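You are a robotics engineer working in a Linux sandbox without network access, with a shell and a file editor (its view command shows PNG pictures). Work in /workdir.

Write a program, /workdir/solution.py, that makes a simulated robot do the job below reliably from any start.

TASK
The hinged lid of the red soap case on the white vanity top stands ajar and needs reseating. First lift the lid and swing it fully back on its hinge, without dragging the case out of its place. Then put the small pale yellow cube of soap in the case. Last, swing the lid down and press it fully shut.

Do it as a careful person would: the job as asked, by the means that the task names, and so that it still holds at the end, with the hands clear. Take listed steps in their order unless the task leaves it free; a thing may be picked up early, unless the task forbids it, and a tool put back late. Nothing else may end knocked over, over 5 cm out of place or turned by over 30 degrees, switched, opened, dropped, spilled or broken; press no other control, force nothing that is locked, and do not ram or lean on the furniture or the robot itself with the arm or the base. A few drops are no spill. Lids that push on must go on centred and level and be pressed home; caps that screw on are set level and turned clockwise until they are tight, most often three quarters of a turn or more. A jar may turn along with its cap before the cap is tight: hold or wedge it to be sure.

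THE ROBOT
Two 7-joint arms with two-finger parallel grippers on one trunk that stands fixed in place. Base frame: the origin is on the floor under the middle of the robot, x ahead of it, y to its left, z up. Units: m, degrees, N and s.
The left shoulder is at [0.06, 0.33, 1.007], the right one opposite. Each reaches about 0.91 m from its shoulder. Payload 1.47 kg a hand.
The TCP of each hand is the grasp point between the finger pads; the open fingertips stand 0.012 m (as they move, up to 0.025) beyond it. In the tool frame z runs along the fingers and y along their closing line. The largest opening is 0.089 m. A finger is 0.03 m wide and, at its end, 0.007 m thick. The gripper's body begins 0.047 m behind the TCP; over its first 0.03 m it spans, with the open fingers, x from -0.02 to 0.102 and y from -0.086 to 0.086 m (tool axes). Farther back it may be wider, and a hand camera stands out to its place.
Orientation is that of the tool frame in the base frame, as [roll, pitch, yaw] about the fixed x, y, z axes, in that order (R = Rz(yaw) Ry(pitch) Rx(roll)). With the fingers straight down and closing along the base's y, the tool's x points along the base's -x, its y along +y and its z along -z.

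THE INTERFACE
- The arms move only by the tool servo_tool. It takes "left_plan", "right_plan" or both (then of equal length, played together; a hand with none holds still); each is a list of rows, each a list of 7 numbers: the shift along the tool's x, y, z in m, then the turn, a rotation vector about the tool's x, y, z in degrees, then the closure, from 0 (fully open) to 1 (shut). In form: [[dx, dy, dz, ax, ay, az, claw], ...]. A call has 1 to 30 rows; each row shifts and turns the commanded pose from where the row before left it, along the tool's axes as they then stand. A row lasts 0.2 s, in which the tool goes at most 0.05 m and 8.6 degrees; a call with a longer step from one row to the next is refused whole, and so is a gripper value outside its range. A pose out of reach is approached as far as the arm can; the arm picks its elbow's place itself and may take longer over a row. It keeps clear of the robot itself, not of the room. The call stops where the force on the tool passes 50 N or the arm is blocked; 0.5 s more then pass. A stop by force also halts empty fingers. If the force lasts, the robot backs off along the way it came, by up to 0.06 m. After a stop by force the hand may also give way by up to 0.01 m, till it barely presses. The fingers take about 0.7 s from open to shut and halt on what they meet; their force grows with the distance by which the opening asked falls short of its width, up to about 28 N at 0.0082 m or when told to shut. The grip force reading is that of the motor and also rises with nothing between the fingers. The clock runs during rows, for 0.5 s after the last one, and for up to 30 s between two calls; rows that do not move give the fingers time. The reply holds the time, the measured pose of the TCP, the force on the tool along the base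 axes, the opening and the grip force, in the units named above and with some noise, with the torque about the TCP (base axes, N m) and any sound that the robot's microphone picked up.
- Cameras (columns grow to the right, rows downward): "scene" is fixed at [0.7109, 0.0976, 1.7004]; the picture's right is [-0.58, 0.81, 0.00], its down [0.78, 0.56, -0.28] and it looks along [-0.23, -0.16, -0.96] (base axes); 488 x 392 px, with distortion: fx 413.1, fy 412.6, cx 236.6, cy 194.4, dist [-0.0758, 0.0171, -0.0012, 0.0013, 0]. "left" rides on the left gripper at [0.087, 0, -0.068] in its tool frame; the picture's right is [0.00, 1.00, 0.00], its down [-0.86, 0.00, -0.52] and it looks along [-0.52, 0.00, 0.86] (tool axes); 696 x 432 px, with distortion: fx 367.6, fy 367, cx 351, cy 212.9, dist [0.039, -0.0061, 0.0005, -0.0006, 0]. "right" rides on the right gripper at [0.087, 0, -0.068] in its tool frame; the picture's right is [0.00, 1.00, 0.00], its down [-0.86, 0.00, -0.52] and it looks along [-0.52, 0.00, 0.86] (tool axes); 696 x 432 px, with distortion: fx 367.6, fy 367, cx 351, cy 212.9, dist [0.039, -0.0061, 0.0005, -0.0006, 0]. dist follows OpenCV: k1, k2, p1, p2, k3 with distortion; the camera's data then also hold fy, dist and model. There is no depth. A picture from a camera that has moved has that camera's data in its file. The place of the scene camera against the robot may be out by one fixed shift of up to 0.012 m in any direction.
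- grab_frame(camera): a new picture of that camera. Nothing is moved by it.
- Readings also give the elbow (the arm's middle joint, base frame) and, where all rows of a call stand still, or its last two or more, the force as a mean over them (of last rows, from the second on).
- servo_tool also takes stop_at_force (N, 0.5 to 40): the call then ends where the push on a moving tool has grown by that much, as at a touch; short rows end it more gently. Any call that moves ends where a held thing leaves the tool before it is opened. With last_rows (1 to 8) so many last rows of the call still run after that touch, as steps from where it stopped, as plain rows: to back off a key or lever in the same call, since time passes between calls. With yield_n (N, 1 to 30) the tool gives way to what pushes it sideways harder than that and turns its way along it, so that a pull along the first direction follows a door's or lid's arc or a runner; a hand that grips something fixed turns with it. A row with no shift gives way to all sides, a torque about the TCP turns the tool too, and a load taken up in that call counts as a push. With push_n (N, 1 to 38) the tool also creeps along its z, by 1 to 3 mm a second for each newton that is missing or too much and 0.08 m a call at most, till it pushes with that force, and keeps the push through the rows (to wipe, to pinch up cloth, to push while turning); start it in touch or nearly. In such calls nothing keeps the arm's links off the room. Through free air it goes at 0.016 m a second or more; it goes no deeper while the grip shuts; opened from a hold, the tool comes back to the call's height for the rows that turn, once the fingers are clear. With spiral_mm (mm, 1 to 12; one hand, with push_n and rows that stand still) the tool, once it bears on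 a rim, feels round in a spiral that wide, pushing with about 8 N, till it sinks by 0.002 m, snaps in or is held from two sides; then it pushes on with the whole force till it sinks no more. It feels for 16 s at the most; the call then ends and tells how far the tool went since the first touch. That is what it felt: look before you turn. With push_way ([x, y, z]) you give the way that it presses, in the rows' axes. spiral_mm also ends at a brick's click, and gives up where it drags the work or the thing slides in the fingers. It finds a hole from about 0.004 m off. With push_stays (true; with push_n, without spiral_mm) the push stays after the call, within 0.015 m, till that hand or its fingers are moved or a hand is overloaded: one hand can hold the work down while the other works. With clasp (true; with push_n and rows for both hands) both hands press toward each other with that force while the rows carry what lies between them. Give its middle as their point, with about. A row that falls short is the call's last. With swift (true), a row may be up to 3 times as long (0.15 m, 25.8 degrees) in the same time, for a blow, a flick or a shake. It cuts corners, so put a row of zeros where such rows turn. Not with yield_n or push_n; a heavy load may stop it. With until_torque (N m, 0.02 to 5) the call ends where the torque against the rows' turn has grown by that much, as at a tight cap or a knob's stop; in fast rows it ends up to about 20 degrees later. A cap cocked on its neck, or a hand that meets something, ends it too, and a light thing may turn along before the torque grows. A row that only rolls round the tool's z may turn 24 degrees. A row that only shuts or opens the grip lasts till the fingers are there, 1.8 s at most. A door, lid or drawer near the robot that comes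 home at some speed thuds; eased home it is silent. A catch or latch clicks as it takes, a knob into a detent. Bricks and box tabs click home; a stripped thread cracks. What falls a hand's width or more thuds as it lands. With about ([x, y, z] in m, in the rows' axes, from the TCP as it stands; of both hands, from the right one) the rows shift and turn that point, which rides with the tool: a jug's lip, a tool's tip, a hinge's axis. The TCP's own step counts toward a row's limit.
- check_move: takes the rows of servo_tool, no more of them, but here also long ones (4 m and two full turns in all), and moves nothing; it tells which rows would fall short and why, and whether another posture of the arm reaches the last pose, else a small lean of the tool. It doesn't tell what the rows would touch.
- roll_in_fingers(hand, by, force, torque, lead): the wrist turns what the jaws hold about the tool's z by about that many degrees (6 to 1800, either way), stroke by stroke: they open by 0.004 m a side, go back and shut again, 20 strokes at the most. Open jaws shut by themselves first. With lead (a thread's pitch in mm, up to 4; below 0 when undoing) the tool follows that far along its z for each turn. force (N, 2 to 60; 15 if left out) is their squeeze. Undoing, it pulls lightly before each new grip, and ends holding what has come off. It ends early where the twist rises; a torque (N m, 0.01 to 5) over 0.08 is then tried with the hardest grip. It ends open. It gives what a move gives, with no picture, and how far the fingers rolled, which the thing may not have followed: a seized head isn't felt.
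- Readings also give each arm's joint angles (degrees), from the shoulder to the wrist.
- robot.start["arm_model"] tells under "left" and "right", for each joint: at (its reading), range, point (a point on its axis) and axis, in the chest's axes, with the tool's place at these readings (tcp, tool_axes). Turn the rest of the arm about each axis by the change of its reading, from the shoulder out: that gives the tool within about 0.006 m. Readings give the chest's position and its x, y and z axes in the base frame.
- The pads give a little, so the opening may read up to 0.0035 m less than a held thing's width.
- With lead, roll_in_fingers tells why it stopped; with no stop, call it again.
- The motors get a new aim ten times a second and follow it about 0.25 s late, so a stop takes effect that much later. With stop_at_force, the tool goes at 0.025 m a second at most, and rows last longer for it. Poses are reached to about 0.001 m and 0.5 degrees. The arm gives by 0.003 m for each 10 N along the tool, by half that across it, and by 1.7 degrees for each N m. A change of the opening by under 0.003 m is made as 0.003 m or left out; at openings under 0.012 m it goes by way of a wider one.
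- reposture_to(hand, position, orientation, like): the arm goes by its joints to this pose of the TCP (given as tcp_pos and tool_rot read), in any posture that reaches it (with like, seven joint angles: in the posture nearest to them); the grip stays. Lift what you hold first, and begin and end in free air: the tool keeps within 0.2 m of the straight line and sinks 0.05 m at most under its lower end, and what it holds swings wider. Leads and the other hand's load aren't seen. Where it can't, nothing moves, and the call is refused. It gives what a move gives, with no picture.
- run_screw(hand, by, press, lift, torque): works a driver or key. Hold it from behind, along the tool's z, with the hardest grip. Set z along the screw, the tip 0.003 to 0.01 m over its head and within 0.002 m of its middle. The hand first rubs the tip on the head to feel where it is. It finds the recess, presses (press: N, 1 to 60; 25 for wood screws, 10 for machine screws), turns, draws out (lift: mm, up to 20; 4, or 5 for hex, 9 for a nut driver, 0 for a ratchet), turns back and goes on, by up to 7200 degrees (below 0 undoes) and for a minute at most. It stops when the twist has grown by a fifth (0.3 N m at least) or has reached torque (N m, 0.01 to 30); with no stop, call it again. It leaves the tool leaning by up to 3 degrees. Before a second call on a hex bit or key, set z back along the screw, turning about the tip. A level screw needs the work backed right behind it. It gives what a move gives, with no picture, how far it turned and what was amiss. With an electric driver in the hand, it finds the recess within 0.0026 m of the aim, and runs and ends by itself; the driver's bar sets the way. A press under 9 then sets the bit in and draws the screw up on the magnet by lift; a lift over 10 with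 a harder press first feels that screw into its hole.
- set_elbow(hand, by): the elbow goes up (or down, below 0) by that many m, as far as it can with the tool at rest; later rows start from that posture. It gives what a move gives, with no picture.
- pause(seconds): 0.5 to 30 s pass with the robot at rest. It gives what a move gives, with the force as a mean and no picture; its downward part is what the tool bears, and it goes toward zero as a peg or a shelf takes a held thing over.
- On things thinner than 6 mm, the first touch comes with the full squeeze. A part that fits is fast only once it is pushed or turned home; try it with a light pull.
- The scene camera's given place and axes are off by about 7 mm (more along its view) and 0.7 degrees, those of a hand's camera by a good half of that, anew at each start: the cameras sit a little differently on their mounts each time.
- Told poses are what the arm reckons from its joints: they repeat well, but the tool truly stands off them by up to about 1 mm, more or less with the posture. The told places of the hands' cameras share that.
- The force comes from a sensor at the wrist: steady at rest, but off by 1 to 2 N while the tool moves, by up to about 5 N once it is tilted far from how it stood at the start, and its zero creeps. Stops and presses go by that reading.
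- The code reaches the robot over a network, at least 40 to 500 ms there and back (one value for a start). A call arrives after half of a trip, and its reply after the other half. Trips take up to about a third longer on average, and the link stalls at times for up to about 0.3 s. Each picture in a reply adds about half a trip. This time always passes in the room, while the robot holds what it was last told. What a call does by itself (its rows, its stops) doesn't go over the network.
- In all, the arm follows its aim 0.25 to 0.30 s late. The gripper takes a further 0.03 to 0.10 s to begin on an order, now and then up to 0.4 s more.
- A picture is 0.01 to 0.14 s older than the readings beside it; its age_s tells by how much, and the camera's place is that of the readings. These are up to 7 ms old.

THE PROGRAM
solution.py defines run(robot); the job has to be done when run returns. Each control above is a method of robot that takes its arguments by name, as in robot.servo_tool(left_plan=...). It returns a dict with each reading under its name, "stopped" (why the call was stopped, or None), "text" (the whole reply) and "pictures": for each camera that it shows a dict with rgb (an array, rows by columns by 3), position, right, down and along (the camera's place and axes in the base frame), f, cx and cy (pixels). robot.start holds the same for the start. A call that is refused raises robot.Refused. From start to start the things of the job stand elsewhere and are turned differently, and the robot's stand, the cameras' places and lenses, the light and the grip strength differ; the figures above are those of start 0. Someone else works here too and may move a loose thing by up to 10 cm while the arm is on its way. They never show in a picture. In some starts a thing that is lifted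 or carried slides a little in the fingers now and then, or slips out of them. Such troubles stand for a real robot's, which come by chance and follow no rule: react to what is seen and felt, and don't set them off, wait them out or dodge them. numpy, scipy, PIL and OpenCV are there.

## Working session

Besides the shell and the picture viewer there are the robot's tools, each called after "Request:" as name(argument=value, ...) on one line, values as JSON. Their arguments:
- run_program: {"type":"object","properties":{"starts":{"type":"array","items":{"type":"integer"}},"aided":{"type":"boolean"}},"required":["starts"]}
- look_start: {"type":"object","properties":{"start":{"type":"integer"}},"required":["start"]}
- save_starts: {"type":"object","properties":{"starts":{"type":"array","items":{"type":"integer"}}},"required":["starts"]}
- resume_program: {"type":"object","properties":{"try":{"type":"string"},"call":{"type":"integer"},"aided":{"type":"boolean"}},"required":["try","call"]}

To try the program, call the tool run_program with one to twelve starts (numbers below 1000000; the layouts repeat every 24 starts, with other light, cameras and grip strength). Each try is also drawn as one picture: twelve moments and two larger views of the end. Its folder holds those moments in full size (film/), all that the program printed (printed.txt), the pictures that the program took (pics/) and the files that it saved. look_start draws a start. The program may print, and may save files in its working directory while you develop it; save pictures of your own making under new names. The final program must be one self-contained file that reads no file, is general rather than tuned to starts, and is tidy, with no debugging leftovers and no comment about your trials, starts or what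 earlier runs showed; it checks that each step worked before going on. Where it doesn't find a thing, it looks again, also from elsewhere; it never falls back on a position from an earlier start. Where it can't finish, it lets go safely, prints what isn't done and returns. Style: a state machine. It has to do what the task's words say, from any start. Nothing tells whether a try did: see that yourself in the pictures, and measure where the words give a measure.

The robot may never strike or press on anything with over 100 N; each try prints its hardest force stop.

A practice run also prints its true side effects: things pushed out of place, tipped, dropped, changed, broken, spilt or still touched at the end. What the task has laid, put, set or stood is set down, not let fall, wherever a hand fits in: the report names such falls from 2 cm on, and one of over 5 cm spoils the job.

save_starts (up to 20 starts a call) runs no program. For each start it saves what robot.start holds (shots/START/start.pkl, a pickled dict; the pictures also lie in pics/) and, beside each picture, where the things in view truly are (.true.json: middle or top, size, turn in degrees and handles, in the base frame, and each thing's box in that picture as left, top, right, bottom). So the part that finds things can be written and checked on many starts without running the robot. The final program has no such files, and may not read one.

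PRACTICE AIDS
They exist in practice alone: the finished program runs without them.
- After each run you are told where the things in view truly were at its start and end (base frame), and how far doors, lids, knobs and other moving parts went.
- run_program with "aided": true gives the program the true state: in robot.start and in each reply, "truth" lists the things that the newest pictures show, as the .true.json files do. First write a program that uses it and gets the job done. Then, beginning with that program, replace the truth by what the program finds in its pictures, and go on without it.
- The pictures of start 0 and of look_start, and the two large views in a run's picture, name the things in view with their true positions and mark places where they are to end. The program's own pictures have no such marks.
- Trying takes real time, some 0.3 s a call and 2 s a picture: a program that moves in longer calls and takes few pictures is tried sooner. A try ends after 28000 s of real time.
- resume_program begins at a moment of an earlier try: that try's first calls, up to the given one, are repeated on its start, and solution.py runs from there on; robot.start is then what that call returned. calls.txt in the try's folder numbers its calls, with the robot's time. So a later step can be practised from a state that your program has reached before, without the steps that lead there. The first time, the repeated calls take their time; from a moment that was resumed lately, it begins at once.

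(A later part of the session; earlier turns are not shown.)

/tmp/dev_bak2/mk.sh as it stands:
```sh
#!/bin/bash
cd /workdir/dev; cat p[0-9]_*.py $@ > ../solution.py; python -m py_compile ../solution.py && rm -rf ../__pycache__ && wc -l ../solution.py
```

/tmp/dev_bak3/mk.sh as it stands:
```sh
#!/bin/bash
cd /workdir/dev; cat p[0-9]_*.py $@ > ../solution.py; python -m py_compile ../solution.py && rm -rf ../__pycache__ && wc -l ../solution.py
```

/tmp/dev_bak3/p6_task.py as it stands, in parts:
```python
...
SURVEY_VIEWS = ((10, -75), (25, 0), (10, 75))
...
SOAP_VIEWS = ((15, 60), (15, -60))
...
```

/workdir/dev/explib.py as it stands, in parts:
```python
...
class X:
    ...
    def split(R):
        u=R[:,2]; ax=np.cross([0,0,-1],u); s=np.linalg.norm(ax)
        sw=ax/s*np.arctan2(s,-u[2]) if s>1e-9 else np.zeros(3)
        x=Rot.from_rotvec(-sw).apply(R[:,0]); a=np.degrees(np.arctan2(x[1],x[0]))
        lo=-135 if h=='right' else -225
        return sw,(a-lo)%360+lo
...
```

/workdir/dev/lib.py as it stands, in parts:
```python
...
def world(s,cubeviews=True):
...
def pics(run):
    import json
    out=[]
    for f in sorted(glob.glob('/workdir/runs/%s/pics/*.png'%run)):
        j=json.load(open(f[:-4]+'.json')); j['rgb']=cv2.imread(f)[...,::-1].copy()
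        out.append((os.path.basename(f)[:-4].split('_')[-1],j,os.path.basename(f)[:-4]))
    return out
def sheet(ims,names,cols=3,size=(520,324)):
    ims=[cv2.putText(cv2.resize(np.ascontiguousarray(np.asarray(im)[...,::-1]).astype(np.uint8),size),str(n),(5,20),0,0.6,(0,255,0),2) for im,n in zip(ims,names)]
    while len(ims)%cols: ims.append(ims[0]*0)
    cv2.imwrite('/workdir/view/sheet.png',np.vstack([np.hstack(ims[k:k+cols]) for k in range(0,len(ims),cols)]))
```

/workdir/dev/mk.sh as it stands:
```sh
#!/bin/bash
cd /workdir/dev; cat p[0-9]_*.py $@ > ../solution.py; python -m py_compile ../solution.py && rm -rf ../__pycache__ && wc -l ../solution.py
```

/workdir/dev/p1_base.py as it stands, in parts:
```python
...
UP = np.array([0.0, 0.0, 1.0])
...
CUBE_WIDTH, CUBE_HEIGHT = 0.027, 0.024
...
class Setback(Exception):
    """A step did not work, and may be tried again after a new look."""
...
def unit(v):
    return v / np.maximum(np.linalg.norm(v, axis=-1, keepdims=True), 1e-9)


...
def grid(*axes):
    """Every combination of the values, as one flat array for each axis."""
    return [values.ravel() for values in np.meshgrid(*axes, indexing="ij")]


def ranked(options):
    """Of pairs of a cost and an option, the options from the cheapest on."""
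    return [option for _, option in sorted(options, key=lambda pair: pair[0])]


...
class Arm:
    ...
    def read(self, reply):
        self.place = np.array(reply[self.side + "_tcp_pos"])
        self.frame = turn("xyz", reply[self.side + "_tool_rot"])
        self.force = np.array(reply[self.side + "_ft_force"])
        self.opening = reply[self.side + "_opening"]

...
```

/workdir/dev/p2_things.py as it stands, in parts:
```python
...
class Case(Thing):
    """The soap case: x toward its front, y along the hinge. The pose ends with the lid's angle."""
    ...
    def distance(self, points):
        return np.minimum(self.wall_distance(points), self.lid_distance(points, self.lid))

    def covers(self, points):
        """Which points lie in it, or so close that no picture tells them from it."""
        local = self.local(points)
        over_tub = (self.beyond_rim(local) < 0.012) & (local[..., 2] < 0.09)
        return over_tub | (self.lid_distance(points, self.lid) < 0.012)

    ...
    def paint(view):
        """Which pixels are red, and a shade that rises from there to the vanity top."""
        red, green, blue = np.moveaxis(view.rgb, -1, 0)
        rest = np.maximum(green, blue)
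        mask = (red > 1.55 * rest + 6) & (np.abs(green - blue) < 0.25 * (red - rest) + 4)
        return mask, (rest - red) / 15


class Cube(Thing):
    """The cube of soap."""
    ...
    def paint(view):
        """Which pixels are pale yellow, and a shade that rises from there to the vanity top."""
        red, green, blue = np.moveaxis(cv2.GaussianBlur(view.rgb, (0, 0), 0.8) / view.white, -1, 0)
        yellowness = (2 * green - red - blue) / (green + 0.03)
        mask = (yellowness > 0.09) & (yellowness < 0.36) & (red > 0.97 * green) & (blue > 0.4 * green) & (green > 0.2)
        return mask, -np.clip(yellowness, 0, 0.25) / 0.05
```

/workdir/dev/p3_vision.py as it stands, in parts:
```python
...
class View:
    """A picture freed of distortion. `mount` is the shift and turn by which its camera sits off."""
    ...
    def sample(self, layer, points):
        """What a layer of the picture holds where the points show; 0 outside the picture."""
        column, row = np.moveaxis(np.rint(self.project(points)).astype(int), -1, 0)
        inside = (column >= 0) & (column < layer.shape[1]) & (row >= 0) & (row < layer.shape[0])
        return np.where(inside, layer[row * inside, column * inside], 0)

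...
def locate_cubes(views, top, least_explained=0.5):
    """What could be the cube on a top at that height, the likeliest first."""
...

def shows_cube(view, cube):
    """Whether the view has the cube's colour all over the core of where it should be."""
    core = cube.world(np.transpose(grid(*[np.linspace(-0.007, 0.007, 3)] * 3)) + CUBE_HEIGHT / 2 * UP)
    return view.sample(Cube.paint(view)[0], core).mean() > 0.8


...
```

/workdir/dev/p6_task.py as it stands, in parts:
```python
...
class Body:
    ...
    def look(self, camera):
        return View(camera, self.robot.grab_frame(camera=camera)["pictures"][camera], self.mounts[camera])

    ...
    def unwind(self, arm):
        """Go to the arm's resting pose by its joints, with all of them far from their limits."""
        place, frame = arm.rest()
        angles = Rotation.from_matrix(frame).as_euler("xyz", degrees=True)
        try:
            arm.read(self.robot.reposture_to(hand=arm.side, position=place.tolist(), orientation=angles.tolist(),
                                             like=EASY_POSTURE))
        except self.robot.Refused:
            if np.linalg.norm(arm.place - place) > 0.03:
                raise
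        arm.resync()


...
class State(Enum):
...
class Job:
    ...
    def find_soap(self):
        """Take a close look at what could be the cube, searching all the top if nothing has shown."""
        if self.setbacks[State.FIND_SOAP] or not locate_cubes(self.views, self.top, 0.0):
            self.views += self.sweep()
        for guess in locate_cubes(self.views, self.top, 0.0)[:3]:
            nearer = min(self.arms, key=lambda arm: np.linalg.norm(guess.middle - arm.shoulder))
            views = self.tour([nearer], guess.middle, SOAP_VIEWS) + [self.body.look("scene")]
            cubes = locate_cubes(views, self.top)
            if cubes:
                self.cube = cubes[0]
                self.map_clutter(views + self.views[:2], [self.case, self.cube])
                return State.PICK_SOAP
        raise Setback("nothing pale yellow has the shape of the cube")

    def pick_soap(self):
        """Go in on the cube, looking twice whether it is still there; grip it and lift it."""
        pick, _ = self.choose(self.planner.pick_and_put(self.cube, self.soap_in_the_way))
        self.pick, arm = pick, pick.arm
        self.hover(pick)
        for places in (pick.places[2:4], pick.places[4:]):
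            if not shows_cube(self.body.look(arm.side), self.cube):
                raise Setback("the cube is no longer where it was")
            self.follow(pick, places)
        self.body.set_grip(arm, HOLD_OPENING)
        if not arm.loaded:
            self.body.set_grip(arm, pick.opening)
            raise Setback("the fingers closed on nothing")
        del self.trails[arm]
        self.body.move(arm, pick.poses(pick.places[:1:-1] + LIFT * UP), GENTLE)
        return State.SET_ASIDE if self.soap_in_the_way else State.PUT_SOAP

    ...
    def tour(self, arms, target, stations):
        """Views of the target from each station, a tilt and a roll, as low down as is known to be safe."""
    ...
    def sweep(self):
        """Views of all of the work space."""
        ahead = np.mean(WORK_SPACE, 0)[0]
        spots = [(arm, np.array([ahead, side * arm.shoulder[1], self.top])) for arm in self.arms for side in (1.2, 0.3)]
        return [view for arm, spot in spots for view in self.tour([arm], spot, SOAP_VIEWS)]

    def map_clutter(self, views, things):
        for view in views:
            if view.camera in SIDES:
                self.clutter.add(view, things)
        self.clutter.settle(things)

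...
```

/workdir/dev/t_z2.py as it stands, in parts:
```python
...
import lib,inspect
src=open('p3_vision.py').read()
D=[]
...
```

```bash
cd /workdir/dev && python - <<'E'
import re
def sub(f,a,b):
    s=open(f).read(); assert s.count(a)==1,(f,a,s.count(a)); open(f,'w').write(s.replace(a,b))
sub('p2_things.py','''    def covers(self, points):
        """Which points lie in it, or so close that no picture tells them from it."""
        local = self.local(points)
''','''    def hides(self, points, eye):
        """Which points it hides from an eye, or nearly so."""
        sights = points[:, None] + np.linspace(0, 0.15, 50)[:, None] * unit(eye - points)[:, None]
        return self.distance(sights).min(1) < 0.003

    def covers(self, points):
        """Which points lie in it, or so close that no picture tells them from it."""
        local = self.local(points)
''')
sub('p3_vision.py','''def shows_cube(view, cube):
    """Whether the view has the cube's colour all over the core of where it should be."""
    core = cube.world(np.transpose(grid(*[np.linspace(-0.007, 0.007, 3)] * 3)) + CUBE_HEIGHT / 2 * UP)
    return view.sample(Cube.paint(view)[0], core).mean() > 0.8
''','''def shows_cube(view, cube, case):
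    """Whether the view has the cube's colour where its core or its top should be, but for what the case hides.

    Either will do, since a side that faces the case takes on its red.
    """
    spots, mask = np.linspace(-0.008, 0.008, 5), Cube.paint(view)[0]
    levels = [cube.world(np.transpose(grid(spots, spots, [height]))) for height in (CUBE_HEIGHT / 2, CUBE_HEIGHT)]
    return any((view.sample(mask, level) | case.hides(level, view.position)).mean() > 0.85 for level in levels)
''')
sub('p6_task.py','''        """Take a close look at what could be the cube, searching all the top if nothing has shown."""
        if self.setbacks[State.FIND_SOAP] or not locate_cubes(self.views, self.top, 0.0):
            self.views += self.sweep()
        for guess in locate_cubes(self.views, self.top, 0.0)[:3]:
            nearer = min(self.arms, key=lambda arm: np.linalg.norm(guess.middle - arm.shoulder))
            views = self.tour([nearer], guess.middle, SOAP_VIEWS) + [self.body.look("scene")]
            cubes = locate_cubes(views, self.top)
            if cubes:
                self.cube = cubes[0]
                self.map_clutter(views + self.views[:2], [self.case, self.cube])
                return State.PICK_SOAP
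''','''        """Look closely at what could be the cube, from ever more sides; search all the top if nothing has shown."""
        if self.setbacks[State.FIND_SOAP] or not locate_cubes(self.views, self.top, 0.0):
            self.views += self.sweep()
        for guess in locate_cubes(self.views, self.top, 0.0)[:3]:
            views, nearer_first = [], ranked((np.linalg.norm(guess.middle - arm.shoulder), arm) for arm in self.arms)
            for stations, arm in product((SOAP_VIEWS, SURVEY_VIEWS), nearer_first):
                views += self.tour([arm], guess.middle, stations)
                cubes = locate_cubes(views + [self.body.look("scene")], self.top)
                if cubes:
                    self.cube = cubes[0]
                    self.map_clutter(views + self.views[:2], [self.case, self.cube])
                    return State.PICK_SOAP
''')
sub('p6_task.py','''            if not shows_cube(self.body.look(arm.side), self.cube):
                raise Setback("the cube is no longer where it was")
''','''            if not shows_cube(self.body.look(arm.side), self.cube, self.case):
                self.failed.append(pick)
                raise Setback("the cube does not show where it was")
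''')
E
cat > t_a.py <<'E'
# replay the cube checks of run 035 offline: for every lone hand picture near the cube, how far may the cube be off?
from lib import *
import re
for s in range(96,108):
    P=pics('035_start%d'%s)
    names=[n for c,j,n in P]
    V=[View(c,j,np.zeros(6)) for c,j,n in P]
    for k in range(3,len(P)-1):
        # two hand views, a scene view, then two views of one hand
        if P[k-1][0]=='scene' and P[k-2][0]==P[k-3][0]!='scene' and P[k][0]!='scene' and P[k][1]['position'][2]<1.08:
            cubes=locate_cubes(V[k-3:k],0.82)
            if not cubes: continue
            q=cubes[0]; far=Case([0,0,0,0,0])
            for m in (k,k+1):
                if P[m][0]!=P[k][0]: continue
                v=V[m]; right=unit(v.axes[0]*[1,1,0]); fwd=np.cross(UP,right)
                def span(d):
                    ok=[t for t in range(-24,25,2) if shows_cube(v,Cube([*(q.foot+d*t/1000),q.heading]),far)]
                    return (ok[0],ok[-1]) if ok else None
                print(s,names[m],np.round(q.pose,3),shows_cube(v,q,far),span(right),span(fwd))
E
python t_a.py
```

```text
97 121_left [ 0.615  0.15   0.819 31.483] True (-4, 6) (-6, 8)
97 123_left [ 0.615  0.15   0.819 31.483] True (-4, 8) (-10, 10)
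98 121_left [ 7.390e-01 -2.900e-02  8.200e-01  3.886e+01] True (-10, 4) (-2, 10)
98 123_left [ 7.390e-01 -2.900e-02  8.200e-01  3.886e+01] True (-10, 4) (-2, 12)
100 119_right [ 0.572 -0.209  0.82   4.311] True (-6, 6) (-6, 8)
100 122_right [ 0.572 -0.209  0.82   4.311] True (-6, 6) (-10, 10)
105 179_left [ 0.621 -0.159  0.82  46.484] False (2, 14) None
105 181_left [ 0.621 -0.159  0.82  46.484] False (2, 14) None
106 121_left [ 0.568 -0.235  0.82  12.386] True (-4, 8) (-2, 12)
106 123_left [ 0.568 -0.235  0.82  12.386] True (-4, 8) (-2, 10)
```

```bash
cd /workdir/dev && sed -i 's/np.linspace(-0.008, 0.008, 5), Cube.paint/np.linspace(-0.007, 0.007, 5), Cube.paint/; s/view.position)).mean() > 0.85 for level/view.position)).mean() > 0.8 for level/' p3_vision.py && ./mk.sh && awk 'length>120' ../solution.py; wc -l ../solution.py; python -c "import ast;ast.parse(open('/workdir/solution.py').read())"; grep -n "def shows_cube" -A9 ../solution.py
```

```text
1509 ../solution.py
1509 ../solution.py
640:def shows_cube(view, cube, case):
641-    """Whether the view has the cube's colour where its core or its top should be, but for what the case hides.
642-
643-    Either will do, since a side that faces the case takes on its red.
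644-    """
645-    spots, mask = np.linspace(-0.007, 0.007, 5), Cube.paint(view)[0]
646-    levels = [cube.world(np.transpose(grid(spots, spots, [height]))) for height in (CUBE_HEIGHT / 2, CUBE_HEIGHT)]
647-    return any((view.sample(mask, level) | case.hides(level, view.position)).mean() > 0.8 for level in levels)
648-
649-
```

Request:
run_program(starts=[103,99])

```text
start 103: the program ran to its end; ended at 406 s after 222 calls; force stops 0; side effects: none; picture: runs/036_start103/film.png
truly, at the start (base frame, m): soap case lid middle [0.543, 0.103, 0.875], turned to 29.8 degrees (shut 0.0, open 130.0); soap cube middle [0.588, 0.195, 0.832], turned -158.0 degrees; soap case middle [0.543, 0.096, 0.836], turned 0.0 degrees; drinking glass middle [0.569, 0.39, 0.868], turned -90.0 degrees
truly, at the end (base frame, m): soap case lid middle [0.545, 0.098, 0.858], turned to -0.0 degrees (shut 0.0, open 130.0); soap case middle [0.545, 0.099, 0.836], turned 0.0 degrees; brush head middle [0.678, 0.57, 1.032], turned to -0.0 degrees (shut 0.0, open 360.0); drinking glass middle [0.569, 0.39, 0.868], turned -90.0 degrees
truly, parts that move: soap case lid turns from 0 (shut) to 130 (open) degrees: 29.8 at the start, -0 to 130 on the way, -0 at the end; brush head turns from 0 (shut) to 360 (open) degrees: -0 at the start, -0 to -0 on the way, -0 at the end; roller heater switch turns from -9 (shut) to 9 (open) degrees: -9 at the start, -9 to -9 on the way, -9 at the end; vaporiser switch turns from -9 (shut) to 9 (open) degrees: -9 at the start, -9 to -9 on the way, -9 at the end; charger contact lid turns from 0 (shut) to 100 (open) degrees: 100 at the start, 100 to 100 on the way, 100 at the end; hair dryer switch turns from -9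 (shut) to 9 (open) degrees: -9 at the start, -9 to -9 on the way, -9 at the end; vanity top right drawer slides from 0 (shut) to 362 (open) mm: 0 at the start, 0 to 0 on the way, 0 at the end; toothbrush button slides from 0 (shut) to 3 (open) mm: -0 at the start, -0 to -0 on the way, -0 at the end
Done: the lid was swung back, the soap is in the case and the lid is shut.

start 99: the program ran to its end; ended at 397 s after 214 calls; force stops 0; side effects: none; picture: runs/036_start99/film.png
truly, at the start (base frame, m): soap case lid middle [0.602, 0.064, 0.875], turned to 29.8 degrees (shut 0.0, open 130.0); soap cube middle [0.604, -0.025, 0.832], turned -100.0 degrees; soap case middle [0.609, 0.063, 0.836], turned 85.0 degrees; drinking glass middle [0.569, 0.29, 0.868], turned -90.0 degrees; hair roller middle [0.689, 0.25, 0.851], turned -90.0 degrees; hair roller middle [0.689, 0.31, 0.851], turned -90.0 degrees
truly, at the end (base frame, m): soap case lid middle [0.606, 0.063, 0.858], turned to -0.0 degrees (shut 0.0, open 130.0); soap case middle [0.606, 0.063, 0.836], turned 85.0 degrees; brush head middle [0.678, 0.47, 1.032], turned to -0.0 degrees (shut 0.0, open 360.0); drinking glass middle [0.569, 0.29, 0.868], turned -90.0 degrees; toothbrush button middle [0.674, 0.47, 0.91], slid to -0.0 (shut 0.0, open 0.003)
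truly, parts that move: soap case lid turns from 0 (shut) to 130 (open) degrees: 29.8 at the start, -0 to 130 on the way, -0 at the end; brush head turns from 0 (shut) to 360 (open) degrees: -0 at the start, -0 to -0 on the way, -0 at the end; toothbrush button slides from 0 (shut) to 3 (open) mm: -0 at the start, -0 to -0 on the way, -0 at the end; roller heater switch turns from -9 (shut) to 9 (open) degrees: -9 at the start, -9 to -9 on the way, -9 at the end; vaporiser switch turns from -9 (shut) to 9 (open) degrees: -9 at the start, -9 to -9 on the way, -9 at the end; charger contact lid turns from 0 (shut) to 100 (open) degrees: 100 at the start, 100 to 100 on the way, 100 at the end; hair dryer switch turns from -9 (shut) to 9 (open) degrees: -9 at the start, -9 to -9 on the way, -9 at the end; vanity top right drawer slides from 0 (shut) to 362 (open) mm: 0 at the start, 0 to 0 on the way, 0 at the end
Done: the lid was swung back, the soap is in the case and the lid is shut.
```

Request:
run_program(starts=[108,109,110,111,112,113,114,115,116,117,118,119])

```text
start 108: the program ran to its end; ended at 429 s after 212 calls; force stops 0; side effects: none; picture: runs/037_start108/film.png
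truly, at the start (base frame, m): soap case lid middle [0.542, 0.154, 0.875], turned to 29.8 degrees (shut 0.0, open 130.0); soap cube middle [0.786, -0.006, 0.832], turned 47.0 degrees; soap case middle [0.543, 0.147, 0.836], turned 12.0 degrees; drinking glass middle [0.569, 0.29, 0.868], turned -90.0 degrees; brush head middle [0.678, 0.47, 1.032], turned to -0.0 degrees (shut 0.0, open 360.0); hair roller middle [0.689, 0.25, 0.851], turned -90.0 degrees; hair roller middle [0.689, 0.31, 0.851], turned -90.0 degrees; tissue wad middle [0.557, 0.523, 0.834], turned -89.0 degrees; electric toothbrush middle [0.689, 0.47, 0.93], turned -90.0 degrees
truly, at the end (base frame, m): soap case lid middle [0.542, 0.149, 0.858], turned to -0.0 degrees (shut 0.0, open 130.0); soap case middle [0.542, 0.149, 0.836], turned 14.0 degrees; brush head middle [0.678, 0.47, 1.032], turned to -0.0 degrees (shut 0.0, open 360.0); drinking glass middle [0.569, 0.29, 0.868], turned -90.0 degrees; toothbrush button middle [0.674, 0.47, 0.91], slid to -0.0 (shut 0.0, open 0.003)
truly, parts that move: soap case lid turns from 0 (shut) to 130 (open) degrees: 29.8 at the start, -0 to 130 on the way, -0 at the end; brush head turns from 0 (shut) to 360 (open) degrees: -0 at the start, -0 to -0 on the way, -0 at the end; toothbrush button slides from 0 (shut) to 3 (open) mm: -0 at the start, -0 to -0 on the way, -0 at the end; roller heater switch turns from -9 (shut) to 9 (open) degrees: -9 at the start, -9 to -9 on the way, -9 at the end; vaporiser switch turns from -9 (shut) to 9 (open) degrees: -9 at the start, -9 to -9 on the way, -9 at the end; charger contact lid turns from 0 (shut) to 100 (open) degrees: 100 at the start, 100 to 100 on the way, 100 at the end; vanity top right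 drawer slides from 0 (shut) to 362 (open) mm: 0 at the start, 0 to 0 on the way, 0 at the end; vanity top middle drawer slides from 0 (shut) to 362 (open) mm: 0 at the start, 0 to 0 on the way, 0 at the end
Done: the lid was swung back, the soap is in the case and the lid is shut.

start 109: the program ran to its end; ended at 390 s after 211 calls; force stops 0; side effects: none; picture: runs/037_start109/film.png
truly, at the start (base frame, m): soap case lid middle [0.626, 0.089, 0.875], turned to 29.8 degrees (shut 0.0, open 130.0); soap cube middle [0.777, 0.071, 0.832], turned -9.0 degrees; soap case middle [0.633, 0.087, 0.836], turned 72.0 degrees; drinking glass middle [0.569, 0.34, 0.868], turned -90.0 degrees; hair roller middle [0.689, 0.3, 0.851], turned -90.0 degrees; hair roller middle [0.689, 0.36, 0.851], turned -90.0 degrees; mosquito mat middle [0.749, 0.17, 0.822], turned -90.0 degrees; mosquito mat middle [0.749, 0.12, 0.822], turned -75.0 degrees; toothbrush button middle [0.674, 0.52, 0.91], slid to -0.0 (shut 0.0, open 0.003); roller heater switch middle [0.794, 0.265, 0.845], turned to -9.0 degrees (shut -9.0, open 9.0)
truly, at the end (base frame, m): soap case lid middle [0.63, 0.088, 0.858], turned to -0.0 degrees (shut 0.0, open 130.0); soap case middle [0.629, 0.088, 0.836], turned 73.0 degrees; brush head middle [0.678, 0.52, 1.032], turned to -0.0 degrees (shut 0.0, open 360.0); drinking glass middle [0.569, 0.34, 0.868], turned -90.0 degrees; toothbrush button middle [0.674, 0.52, 0.91], slid to -0.0 (shut 0.0, open 0.003)
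truly, parts that move: soap case lid turns from 0 (shut) to 130 (open) degrees: 29.8 at the start, -0 to 130 on the way, -0 at the end; toothbrush button slides from 0 (shut) to 3 (open) mm: -0 at the start, -0 to -0 on the way, -0 at the end; roller heater switch turns from -9 (shut) to 9 (open) degrees: -9 at the start, -9 to -9 on the way, -9 at the end; brush head turns from 0 (shut) to 360 (open) degrees: -0 at the start, -0 to -0 on the way, -0 at the end; vaporiser switch turns from -9 (shut) to 9 (open) degrees: -9 at the start, -9 to -9 on the way, -9 at the end; charger contact lid turns from 0 (shut) to 100 (open) degrees: 100 at the start, 100 to 100 on the way, 100 at the end; hair dryer switch turns from -9 (shut) to 9 (open) degrees: -9 at the start, -9 to -9 on the way, -9 at the end; vanity top right drawer slides from 0 (shut) to 362 (open) mm: 0 at the start, 0 to 0 on the way, 0 at the end
Done: the lid was swung back, the soap is in the case and the lid is shut.

start 110: the program ran to its end; ended at 451 s after 210 calls; force stops 0; side effects: none; picture: runs/037_start110/film.png
truly, at the start (base frame, m): soap case lid middle [0.704, -0.047, 0.875], turned to 29.8 degrees (shut 0.0, open 130.0); soap cube middle [0.775, 0.086, 0.832], turned 2.0 degrees; soap case middle [0.706, -0.04, 0.836], turned 166.0 degrees; drinking glass middle [0.569, 0.34, 0.868], turned -90.0 degrees; hair dryer middle [0.749, -0.221, 0.852], turned -90.0 degrees
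truly, at the end (base frame, m): soap case lid middle [0.709, -0.043, 0.858], turned to -0.0 degrees (shut 0.0, open 130.0); soap case middle [0.709, -0.043, 0.836], turned 167.0 degrees; brush head middle [0.678, 0.52, 1.032], turned to -0.0 degrees (shut 0.0, open 360.0); drinking glass middle [0.569, 0.34, 0.868], turned -90.0 degrees; toothbrush button middle [0.674, 0.52, 0.91], slid to -0.0 (shut 0.0, open 0.003)
truly, parts that move: soap case lid turns from 0 (shut) to 130 (open) degrees: 29.8 at the start, -0 to 130 on the way, -0 at the end; toothbrush button slides from 0 (shut) to 3 (open) mm: -0 at the start, -0 to -0 on the way, -0 at the end; brush head turns from 0 (shut) to 360 (open) degrees: -0 at the start, -0 to -0 on the way, -0 at the end; charger contact lid turns from 0 (shut) to 100 (open) degrees: 100 at the start, 100 to 100 on the way, 100 at the end; vaporiser switch turns from -9 (shut) to 9 (open) degrees: -9 at the start, -9 to -9 on the way, -9 at the end; roller heater switch turns from -9 (shut) to 9 (open) degrees: -9 at the start, -9 to -9 on the way, -9 at the end; hair dryer switch turns from -9 (shut) to 9 (open) degrees: -9 at the start, -9 to -9 on the way, -9 at the end; vanity top right drawer slides from 0 (shut) to 362 (open) mm: 0 at the start, 0 to 0 on the way, 0 at the end
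Done: the lid was swung back, the soap is in the case and the lid is shut.

start 111: the program ran to its end; ended at 438 s after 210 calls; force stops 0; side effects: none; picture: runs/037_start111/film.png
truly, at the start (base frame, m): soap case lid middle [0.733, 0.099, 0.875], turned to 29.8 degrees (shut 0.0, open 130.0); soap cube middle [0.616, 0.184, 0.832], turned 105.0 degrees; soap case middle [0.729, 0.093, 0.836], turned -30.0 degrees; drinking glass middle [0.619, 0.39, 0.868], turned -90.0 degrees; hair roller middle [0.739, 0.35, 0.851], turned -90.0 degrees
truly, at the end (base frame, m): soap case lid middle [0.732, 0.097, 0.858], turned to -0.0 degrees (shut 0.0, open 130.0); soap case middle [0.732, 0.098, 0.836], turned -30.0 degrees; drinking glass middle [0.619, 0.39, 0.868], turned -90.0 degrees; brush head middle [0.728, 0.57, 1.032], turned to -0.0 degrees (shut 0.0, open 360.0)
truly, parts that move: soap case lid turns from 0 (shut) to 130 (open) degrees: 29.8 at the start, -0 to 130 on the way, -0 at the end; brush head turns from 0 (shut) to 360 (open) degrees: -0 at the start, -0 to -0 on the way, -0 at the end; vaporiser switch turns from -9 (shut) to 9 (open) degrees: -9 at the start, -9 to -9 on the way, -9 at the end; roller heater switch turns from -9 (shut) to 9 (open) degrees: -9 at the start, -9 to -9 on the way, -9 at the end; charger contact lid turns from 0 (shut) to 100 (open) degrees: 100 at the start, 100 to 100 on the way, 100 at the end; hair dryer switch turns from -9 (shut) to 9 (open) degrees: -9 at the start, -9 to -9 on the way, -9 at the end; vanity top right drawer slides from 0 (shut) to 362 (open) mm: 0 at the start, 0 to 0 on the way, 0 at the end
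Done: the lid was swung back, the soap is in the case and the lid is shut.

start 112: the program ran to its end; ended at 478 s after 211 calls; force stops 0; side effects: none; picture: runs/037_start112/film.png
truly, at the start (base frame, m): soap case lid middle [0.574, 0.138, 0.875], turned to 29.8 degrees (shut 0.0, open 130.0); soap cube middle [0.616, 0.011, 0.832], turned 3.0 degrees; soap case middle [0.576, 0.145, 0.836], turned 161.0 degrees; drinking glass middle [0.569, 0.34, 0.868], turned -90.0 degrees; hair roller middle [0.689, 0.3, 0.851], turned -90.0 degrees; hair roller middle [0.689, 0.36, 0.851], turned -90.0 degrees; hair dryer middle [0.749, -0.221, 0.852], turned -90.0 degrees; hair dryer switch middle [0.744, -0.262, 0.872], turned to -9.0 degrees (shut -9.0, open 9.0)
truly, at the end (base frame, m): soap case lid middle [0.579, 0.14, 0.858], turned to -0.0 degrees (shut 0.0, open 130.0); soap case middle [0.579, 0.14, 0.836], turned 161.0 degrees; brush head middle [0.678, 0.52, 1.032], turned to -0.0 degrees (shut 0.0, open 360.0); drinking glass middle [0.569, 0.34, 0.868], turned -90.0 degrees; toothbrush button middle [0.674, 0.52, 0.91], slid to -0.0 (shut 0.0, open 0.003)
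truly, parts that move: soap case lid turns from 0 (shut) to 130 (open) degrees: 29.8 at the start, -0 to 130 on the way, -0 at the end; hair dryer switch turns from -9 (shut) to 9 (open) degrees: -9 at the start, -9 to -9 on the way, -9 at the end; brush head turns from 0 (shut) to 360 (open) degrees: -0 at the start, -0 to -0 on the way, -0 at the end; toothbrush button slides from 0 (shut) to 3 (open) mm: -0 at the start, -0 to -0 on the way, -0 at the end; roller heater switch turns from -9 (shut) to 9 (open) degrees: -9 at the start, -9 to -9 on the way, -9 at the end; vaporiser switch turns from -9 (shut) to 9 (open) degrees: -9 at the start, -9 to -9 on the way, -9 at the end; charger contact lid turns from 0 (shut) to 100 (open) degrees: 100 at the start, 100 to 100 on the way, 100 at the end; vanity top middle drawer slides from 0 (shut) to 362 (open) mm: 0 at the start, 0 to 0 on the way, 0 at the end
Done: the lid was swung back, the soap is in the case and the lid is shut.

start 113: the program ran to its end; ended at 508 s after 269 calls; force stops 0; side effects: none; picture: runs/037_start113/film.png
truly, at the start (base frame, m): soap case lid middle [0.669, 0.02, 0.875], turned to 29.8 degrees (shut 0.0, open 130.0); soap cube middle [0.647, 0.182, 0.832], turned -178.0 degrees; soap case middle [0.67, 0.027, 0.836], turned 173.0 degrees; drinking glass middle [0.569, 0.34, 0.868], turned -90.0 degrees; hair roller middle [0.689, 0.3, 0.851], turned -90.0 degrees; hair roller middle [0.689, 0.36, 0.851], turned -90.0 degrees; mosquito mat middle [0.749, 0.17, 0.822], turned -90.0 degrees; mosquito mat middle [0.749, 0.12, 0.822], turned -75.0 degrees; toothbrush button middle [0.674, 0.52, 0.91], slid to -0.0 (shut 0.0, open 0.003); roller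 heater switch middle [0.794, 0.265, 0.845], turned to -9.0 degrees (shut -9.0, open 9.0)
truly, at the end (base frame, m): soap case lid middle [0.673, 0.023, 0.858], turned to -0.0 degrees (shut 0.0, open 130.0); soap case middle [0.673, 0.023, 0.836], turned 173.0 degrees; brush head middle [0.678, 0.52, 1.032], turned to -0.0 degrees (shut 0.0, open 360.0); drinking glass middle [0.569, 0.34, 0.868], turned -90.0 degrees; toothbrush button middle [0.674, 0.52, 0.91], slid to -0.0 (shut 0.0, open 0.003)
truly, parts that move: soap case lid turns from 0 (shut) to 130 (open) degrees: 29.8 at the start, -0 to 130 on the way, -0 at the end; toothbrush button slides from 0 (shut) to 3 (open) mm: -0 at the start, -0 to -0 on the way, -0 at the end; roller heater switch turns from -9 (shut) to 9 (open) degrees: -9 at the start, -9 to -9 on the way, -9 at the end; brush head turns from 0 (shut) to 360 (open) degrees: -0 at the start, -0 to -0 on the way, -0 at the end; vaporiser switch turns from -9 (shut) to 9 (open) degrees: -9 at the start, -9 to -9 on the way, -9 at the end; charger contact lid turns from 0 (shut) to 100 (open) degrees: 100 at the start, 100 to 100 on the way, 100 at the end; hair dryer switch turns from -9 (shut) to 9 (open) degrees: -9 at the start, -9 to -9 on the way, -9 at the end; vanity top right drawer slides from 0 (shut) to 362 (open) mm: 0 at the start, 0 to 0 on the way, 0 at the end
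Setback in taking the soap: the cube does not show where it was
Done: the lid was swung back, the soap is in the case and the lid is shut.

start 114: the program ran to its end; ended at 406 s after 211 calls; force stops 0; side effects: none; picture: runs/037_start114/film.png
truly, at the start (base frame, m): soap case lid middle [0.73, -0.011, 0.875], turned to 29.8 degrees (shut 0.0, open 130.0); soap cube middle [0.572, -0.226, 0.832], turned 101.0 degrees; soap case middle [0.729, -0.004, 0.836], turned -171.0 degrees; drinking glass middle [0.569, 0.34, 0.868], turned -90.0 degrees
truly, at the end (base frame, m): soap case lid middle [0.734, -0.007, 0.858], turned to -0.0 degrees (shut 0.0, open 130.0); soap case middle [0.734, -0.007, 0.836], turned -170.0 degrees; brush head middle [0.678, 0.52, 1.032], turned to -0.0 degrees (shut 0.0, open 360.0); drinking glass middle [0.569, 0.34, 0.868], turned -90.0 degrees; toothbrush button middle [0.674, 0.52, 0.91], slid to -0.0 (shut 0.0, open 0.003)
truly, parts that move: soap case lid turns from 0 (shut) to 130 (open) degrees: 29.8 at the start, -0 to 130 on the way, -0 at the end; toothbrush button slides from 0 (shut) to 3 (open) mm: -0 at the start, -0 to -0 on the way, -0 at the end; brush head turns from 0 (shut) to 360 (open) degrees: -0 at the start, -0 to -0 on the way, -0 at the end; charger contact lid turns from 0 (shut) to 100 (open) degrees: 100 at the start, 100 to 100 on the way, 100 at the end; vaporiser switch turns from -9 (shut) to 9 (open) degrees: -9 at the start, -9 to -9 on the way, -9 at the end; roller heater switch turns from -9 (shut) to 9 (open) degrees: -9 at the start, -9 to -9 on the way, -9 at the end; hair dryer switch turns from -9 (shut) to 9 (open) degrees: -9 at the start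, -9 to -9 on the way, -9 at the end; vanity top right drawer slides from 0 (shut) to 362 (open) mm: 0 at the start, 0 to 0 on the way, 0 at the end
Done: the lid was swung back, the soap is in the case and the lid is shut.

start 115: the program ran to its end; ended at 431 s after 213 calls; force stops 0; side effects: none; picture: runs/037_start115/film.png
truly, at the start (base frame, m): soap case lid middle [0.672, 0.266, 0.875], turned to 29.8 degrees (shut 0.0, open 130.0); soap cube middle [0.526, -0.053, 0.832], turned 86.0 degrees; soap case middle [0.671, 0.273, 0.836], turned -175.0 degrees; drinking glass middle [0.569, 0.39, 0.868], turned -90.0 degrees; toothbrush button middle [0.674, 0.57, 0.91], slid to -0.0 (shut 0.0, open 0.003); bottle pump middle [0.612, 0.74, 1.028], slid to -0.0 (shut 0.0, open 0.012); tissue wad middle [0.557, 0.623, 0.834], turned -89.0 degrees; electric toothbrush middle [0.689, 0.57, 0.93], turned -90.0 degrees; hair dryer middle [0.749, -0.17, 0.852], turned -90.0 degrees; hair roller middle [0.689, 0.41, 0.851], turned -90.0 degrees; hair roller middle [0.689, 0.35, 0.851], turned -90.0 degrees; hair dryer switch middle [0.744, -0.212, 0.872], turned to -9.0 degrees (shut -9.0, open 9.0); lotion bottle middle [0.619, 0.74, 0.911], turned -90.0 degrees; mosquito mat middle [0.749, 0.17, 0.822], turned -75.0 degrees
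truly, at the end (base frame, m): soap case lid middle [0.676, 0.274, 0.858], turned to -0.0 degrees (shut 0.0, open 130.0); soap case middle [0.676, 0.274, 0.836], turned -175.0 degrees; brush head middle [0.678, 0.57, 1.032], turned to -0.0 degrees (shut 0.0, open 360.0); drinking glass middle [0.569, 0.39, 0.868], turned -90.0 degrees
truly, parts that move: soap case lid turns from 0 (shut) to 130 (open) degrees: 29.8 at the start, -0 to 130 on the way, -0 at the end; toothbrush button slides from 0 (shut) to 3 (open) mm: -0 at the start, -0 to -0 on the way, -0 at the end; bottle pump slides from 0 (shut) to 12 (open) mm: -0 at the start, -0 to -0 on the way, -0 at the end; hair dryer switch turns from -9 (shut) to 9 (open) degrees: -9 at the start, -9 to -9 on the way, -9 at the end; brush head turns from 0 (shut) to 360 (open) degrees: -0 at the start, -0 to -0 on the way, -0 at the end; roller heater switch turns from -9 (shut) to 9 (open) degrees: -9 at the start, -9 to -9 on the way, -9 at the end; vaporiser switch turns from -9 (shut) to 9 (open) degrees: -9 at the start, -9 to -9 on the way, -9 at the end; charger contact lid turns from 0 (shut) to 100 (open) degrees: 100 at the start, 100 to 100 on the way, 100 at the end
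Done: the lid was swung back, the soap is in the case and the lid is shut.

start 116: the program ran to its end; ended at 605 s after 325 calls; force stops 0; side effects: none; picture: runs/037_start116/film.png
truly, at the start (base frame, m): soap case lid middle [0.55, 0.085, 0.875], turned to 29.8 degrees (shut 0.0, open 130.0); soap cube middle [0.538, 0.174, 0.832], turned 146.0 degrees; soap case middle [0.546, 0.08, 0.836], turned -38.0 degrees; drinking glass middle [0.569, 0.34, 0.868], turned -90.0 degrees; hair roller middle [0.689, 0.3, 0.851], turned -90.0 degrees; hair roller middle [0.689, 0.36, 0.851], turned -90.0 degrees; mosquito mat middle [0.749, 0.17, 0.822], turned -90.0 degrees; hair dryer middle [0.749, -0.221, 0.852], turned -90.0 degrees; toothbrush button middle [0.674, 0.52, 0.91], slid to -0.0 (shut 0.0, open 0.003); mosquito mat middle [0.749, 0.12, 0.822], turned -75.0 degrees
truly, at the end (base frame, m): soap case lid middle [0.55, 0.081, 0.858], turned to -0.0 degrees (shut 0.0, open 130.0); soap case middle [0.55, 0.082, 0.836], turned -38.0 degrees; brush head middle [0.678, 0.52, 1.032], turned to -0.0 degrees (shut 0.0, open 360.0); drinking glass middle [0.569, 0.34, 0.868], turned -90.0 degrees; toothbrush button middle [0.674, 0.52, 0.91], slid to -0.0 (shut 0.0, open 0.003)
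truly, parts that move: soap case lid turns from 0 (shut) to 130 (open) degrees: 29.8 at the start, -0 to 130 on the way, -0 at the end; toothbrush button slides from 0 (shut) to 3 (open) mm: -0 at the start, -0 to -0 on the way, -0 at the end; brush head turns from 0 (shut) to 360 (open) degrees: -0 at the start, -0 to -0 on the way, -0 at the end; roller heater switch turns from -9 (shut) to 9 (open) degrees: -9 at the start, -9 to -9 on the way, -9 at the end; vaporiser switch turns from -9 (shut) to 9 (open) degrees: -9 at the start, -9 to -9 on the way, -9 at the end; charger contact lid turns from 0 (shut) to 100 (open) degrees: 100 at the start, 100 to 100 on the way, 100 at the end; hair dryer switch turns from -9 (shut) to 9 (open) degrees: -9 at the start, -9 to -9 on the way, -9 at the end; vanity top middle drawer slides from 0 (shut) to 362 (open) mm: 0 at the start, 0 to 0 on the way, 0 at the end
Setback in taking the soap: the cube does not show where it was
Done: the lid was swung back, the soap is in the case and the lid is shut.

start 117: the program ran to its end; ended at 829 s after 408 calls; force stops 0; side effects: none; picture: runs/037_start117/film.png
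truly, at the start (base frame, m): soap case lid middle [0.691, -0.115, 0.875], turned to 29.8 degrees (shut 0.0, open 130.0); soap cube middle [0.735, -0.016, 0.832], turned -63.0 degrees; soap case middle [0.686, -0.11, 0.836], turned -135.0 degrees; drinking glass middle [0.569, 0.29, 0.868], turned -90.0 degrees; hair roller middle [0.689, 0.25, 0.851], turned -90.0 degrees
truly, at the end (base frame, m): soap case lid middle [0.691, -0.113, 0.858], turned to -0.0 degrees (shut 0.0, open 130.0); soap case middle [0.691, -0.113, 0.836], turned -132.0 degrees; brush head middle [0.678, 0.47, 1.032], turned to -0.0 degrees (shut 0.0, open 360.0); drinking glass middle [0.569, 0.29, 0.868], turned -90.0 degrees; toothbrush button middle [0.674, 0.47, 0.91], slid to -0.0 (shut 0.0, open 0.003)
truly, parts that move: soap case lid turns from 0 (shut) to 130 (open) degrees: 29.8 at the start, -0 to 130 on the way, -0 at the end; toothbrush button slides from 0 (shut) to 3 (open) mm: -0 at the start, -0 to -0 on the way, -0 at the end; brush head turns from 0 (shut) to 360 (open) degrees: -0 at the start, -0 to -0 on the way, -0 at the end; charger contact lid turns from 0 (shut) to 100 (open) degrees: 100 at the start, 100 to 100 on the way, 100 at the end; vaporiser switch turns from -9 (shut) to 9 (open) degrees: -9 at the start, -9 to -9 on the way, -9 at the end; roller heater switch turns from -9 (shut) to 9 (open) degrees: -9 at the start, -9 to -9 on the way, -9 at the end; hair dryer switch turns from -9 (shut) to 9 (open) degrees: -9 at the start, -9 to -9 on the way, -9 at the end; vanity top right drawer slides from 0 (shut) to 362 (open) mm: 0 at the start, 0 to 0 on the way, 0 at the end
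Setback in taking the soap: there is no room for the hands, or they do not reach
Done: the lid was swung back, the soap is in the case and the lid is shut.

start 118: the program ran to its end; ended at 520 s after 269 calls; force stops 0; side effects: none; picture: runs/037_start118/film.png
truly, at the start (base frame, m): soap case lid middle [0.617, -0.058, 0.875], turned to 29.8 degrees (shut 0.0, open 130.0); soap cube middle [0.657, 0.151, 0.832], turned -20.0 degrees; soap case middle [0.623, -0.061, 0.836], turned 66.0 degrees; drinking glass middle [0.569, 0.29, 0.868], turned -90.0 degrees; hair dryer middle [0.749, -0.271, 0.852], turned -90.0 degrees; hair dryer switch middle [0.744, -0.312, 0.872], turned to -9.0 degrees (shut -9.0, open 9.0); hair roller middle [0.689, 0.25, 0.851], turned -90.0 degrees; hair roller middle [0.689, 0.31, 0.851], turned -90.0 degrees
truly, at the end (base frame, m): soap case lid middle [0.62, -0.059, 0.858], turned to -0.0 degrees (shut 0.0, open 130.0); soap case middle [0.62, -0.059, 0.836], turned 66.0 degrees; brush head middle [0.678, 0.47, 1.032], turned to -0.0 degrees (shut 0.0, open 360.0); drinking glass middle [0.569, 0.29, 0.868], turned -90.0 degrees; toothbrush button middle [0.674, 0.47, 0.91], slid to -0.0 (shut 0.0, open 0.003)
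truly, parts that move: soap case lid turns from 0 (shut) to 130 (open) degrees: 29.8 at the start, -0 to 130 on the way, -0 at the end; hair dryer switch turns from -9 (shut) to 9 (open) degrees: -9 at the start, -9 to -9 on the way, -9 at the end; brush head turns from 0 (shut) to 360 (open) degrees: -0 at the start, -0 to -0 on the way, -0 at the end; toothbrush button slides from 0 (shut) to 3 (open) mm: -0 at the start, -0 to -0 on the way, -0 at the end; vaporiser switch turns from -9 (shut) to 9 (open) degrees: -9 at the start, -9 to -9 on the way, -9 at the end; charger contact lid turns from 0 (shut) to 100 (open) degrees: 100 at the start, 100 to 100 on the way, 100 at the end; roller heater switch turns from -9 (shut) to 9 (open) degrees: -9 at the start, -9 to -9 on the way, -9 at the end; vanity top right drawer slides from 0 (shut) to 362 (open) mm: 0 at the start, 0 to 0 on the way, 0 at the end
Setback in putting the soap in the case: the left hand did not get through: stopped in row 8 (left hand): the held thing left the tool; the commanded pose is now the measured one
Done: the lid was swung back, the soap is in the case and the lid is shut.

start 119: the program ran to its end; ended at 429 s after 210 calls; force stops 0; side effects: none; picture: runs/037_start119/film.png
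truly, at the start (base frame, m): soap case lid middle [0.617, 0.123, 0.875], turned to 29.8 degrees (shut 0.0, open 130.0); soap cube middle [0.55, 0.24, 0.832], turned -130.0 degrees; soap case middle [0.624, 0.122, 0.836], turned 80.0 degrees; drinking glass middle [0.569, 0.39, 0.868], turned -90.0 degrees; hair roller middle [0.689, 0.35, 0.851], turned -90.0 degrees; brush head middle [0.678, 0.57, 1.032], turned to -0.0 degrees (shut 0.0, open 360.0)
truly, at the end (base frame, m): soap case lid middle [0.621, 0.121, 0.858], turned to -0.0 degrees (shut 0.0, open 130.0); soap case middle [0.621, 0.121, 0.836], turned 80.0 degrees; brush head middle [0.678, 0.57, 1.032], turned to -0.0 degrees (shut 0.0, open 360.0); drinking glass middle [0.569, 0.39, 0.868], turned -90.0 degrees
truly, parts that move: soap case lid turns from 0 (shut) to 130 (open) degrees: 29.8 at the start, -0 to 130 on the way, -0 at the end; brush head turns from 0 (shut) to 360 (open) degrees: -0 at the start, -0 to -0 on the way, -0 at the end; roller heater switch turns from -9 (shut) to 9 (open) degrees: -9 at the start, -9 to -9 on the way, -9 at the end; vaporiser switch turns from -9 (shut) to 9 (open) degrees: -9 at the start, -9 to -9 on the way, -9 at the end; charger contact lid turns from 0 (shut) to 100 (open) degrees: 100 at the start, 100 to 100 on the way, 100 at the end; toothbrush button slides from 0 (shut) to 3 (open) mm: -0 at the start, -0 to -0 on the way, -0 at the end; hair dryer switch turns from -9 (shut) to 9 (open) degrees: -9 at the start, -9 to -9 on the way, -9 at the end; vanity top right drawer slides from 0 (shut) to 362 (open) mm: 0 at the start, 0 to 0 on the way, 0 at the end
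Done: the lid was swung back, the soap is in the case and the lid is shut.
```

```bash
cd /workdir/dev && cat > t_inside.py <<'E'
# for each run: the last scene picture with the lid open, and the very last one, cropped round the case
from lib import *
import sys
ims,names=[],[]
for run in sys.argv[1:]:
    P=[(j,n) for c,j,n in pics(run) if c=='scene']
    info=[]
    for j,n in P:
        m=Case.paint(View('scene',j,np.zeros(6)))[0].astype(np.uint8)
        k,l,st,ce=cv2.connectedComponentsWithStats(cv2.dilate(m,np.ones((5,5))))
        b=1+st[1:,4].argmax() if k>1 else 0
        info.append((st[b,4] if b else 0,ce[b]))
    # the stock-taking before the lid is lowered is the fifth scene picture from the end
    c=np.rint(info[-1][1]).astype(int)
    for j,n in (P[-6],P[-1]):
        im=cv2.copyMakeBorder(j['rgb'],60,60,60,60,0)[c[1]:c[1]+120,c[0]:c[0]+120]
        ims.append(im); names.append(run.split('start')[1]+':'+n[:3])
sheet(ims,names,8,(190,190))
E
python t_inside.py $(cd ../runs; ls -d 037_*)
```

```text
(no output)
```

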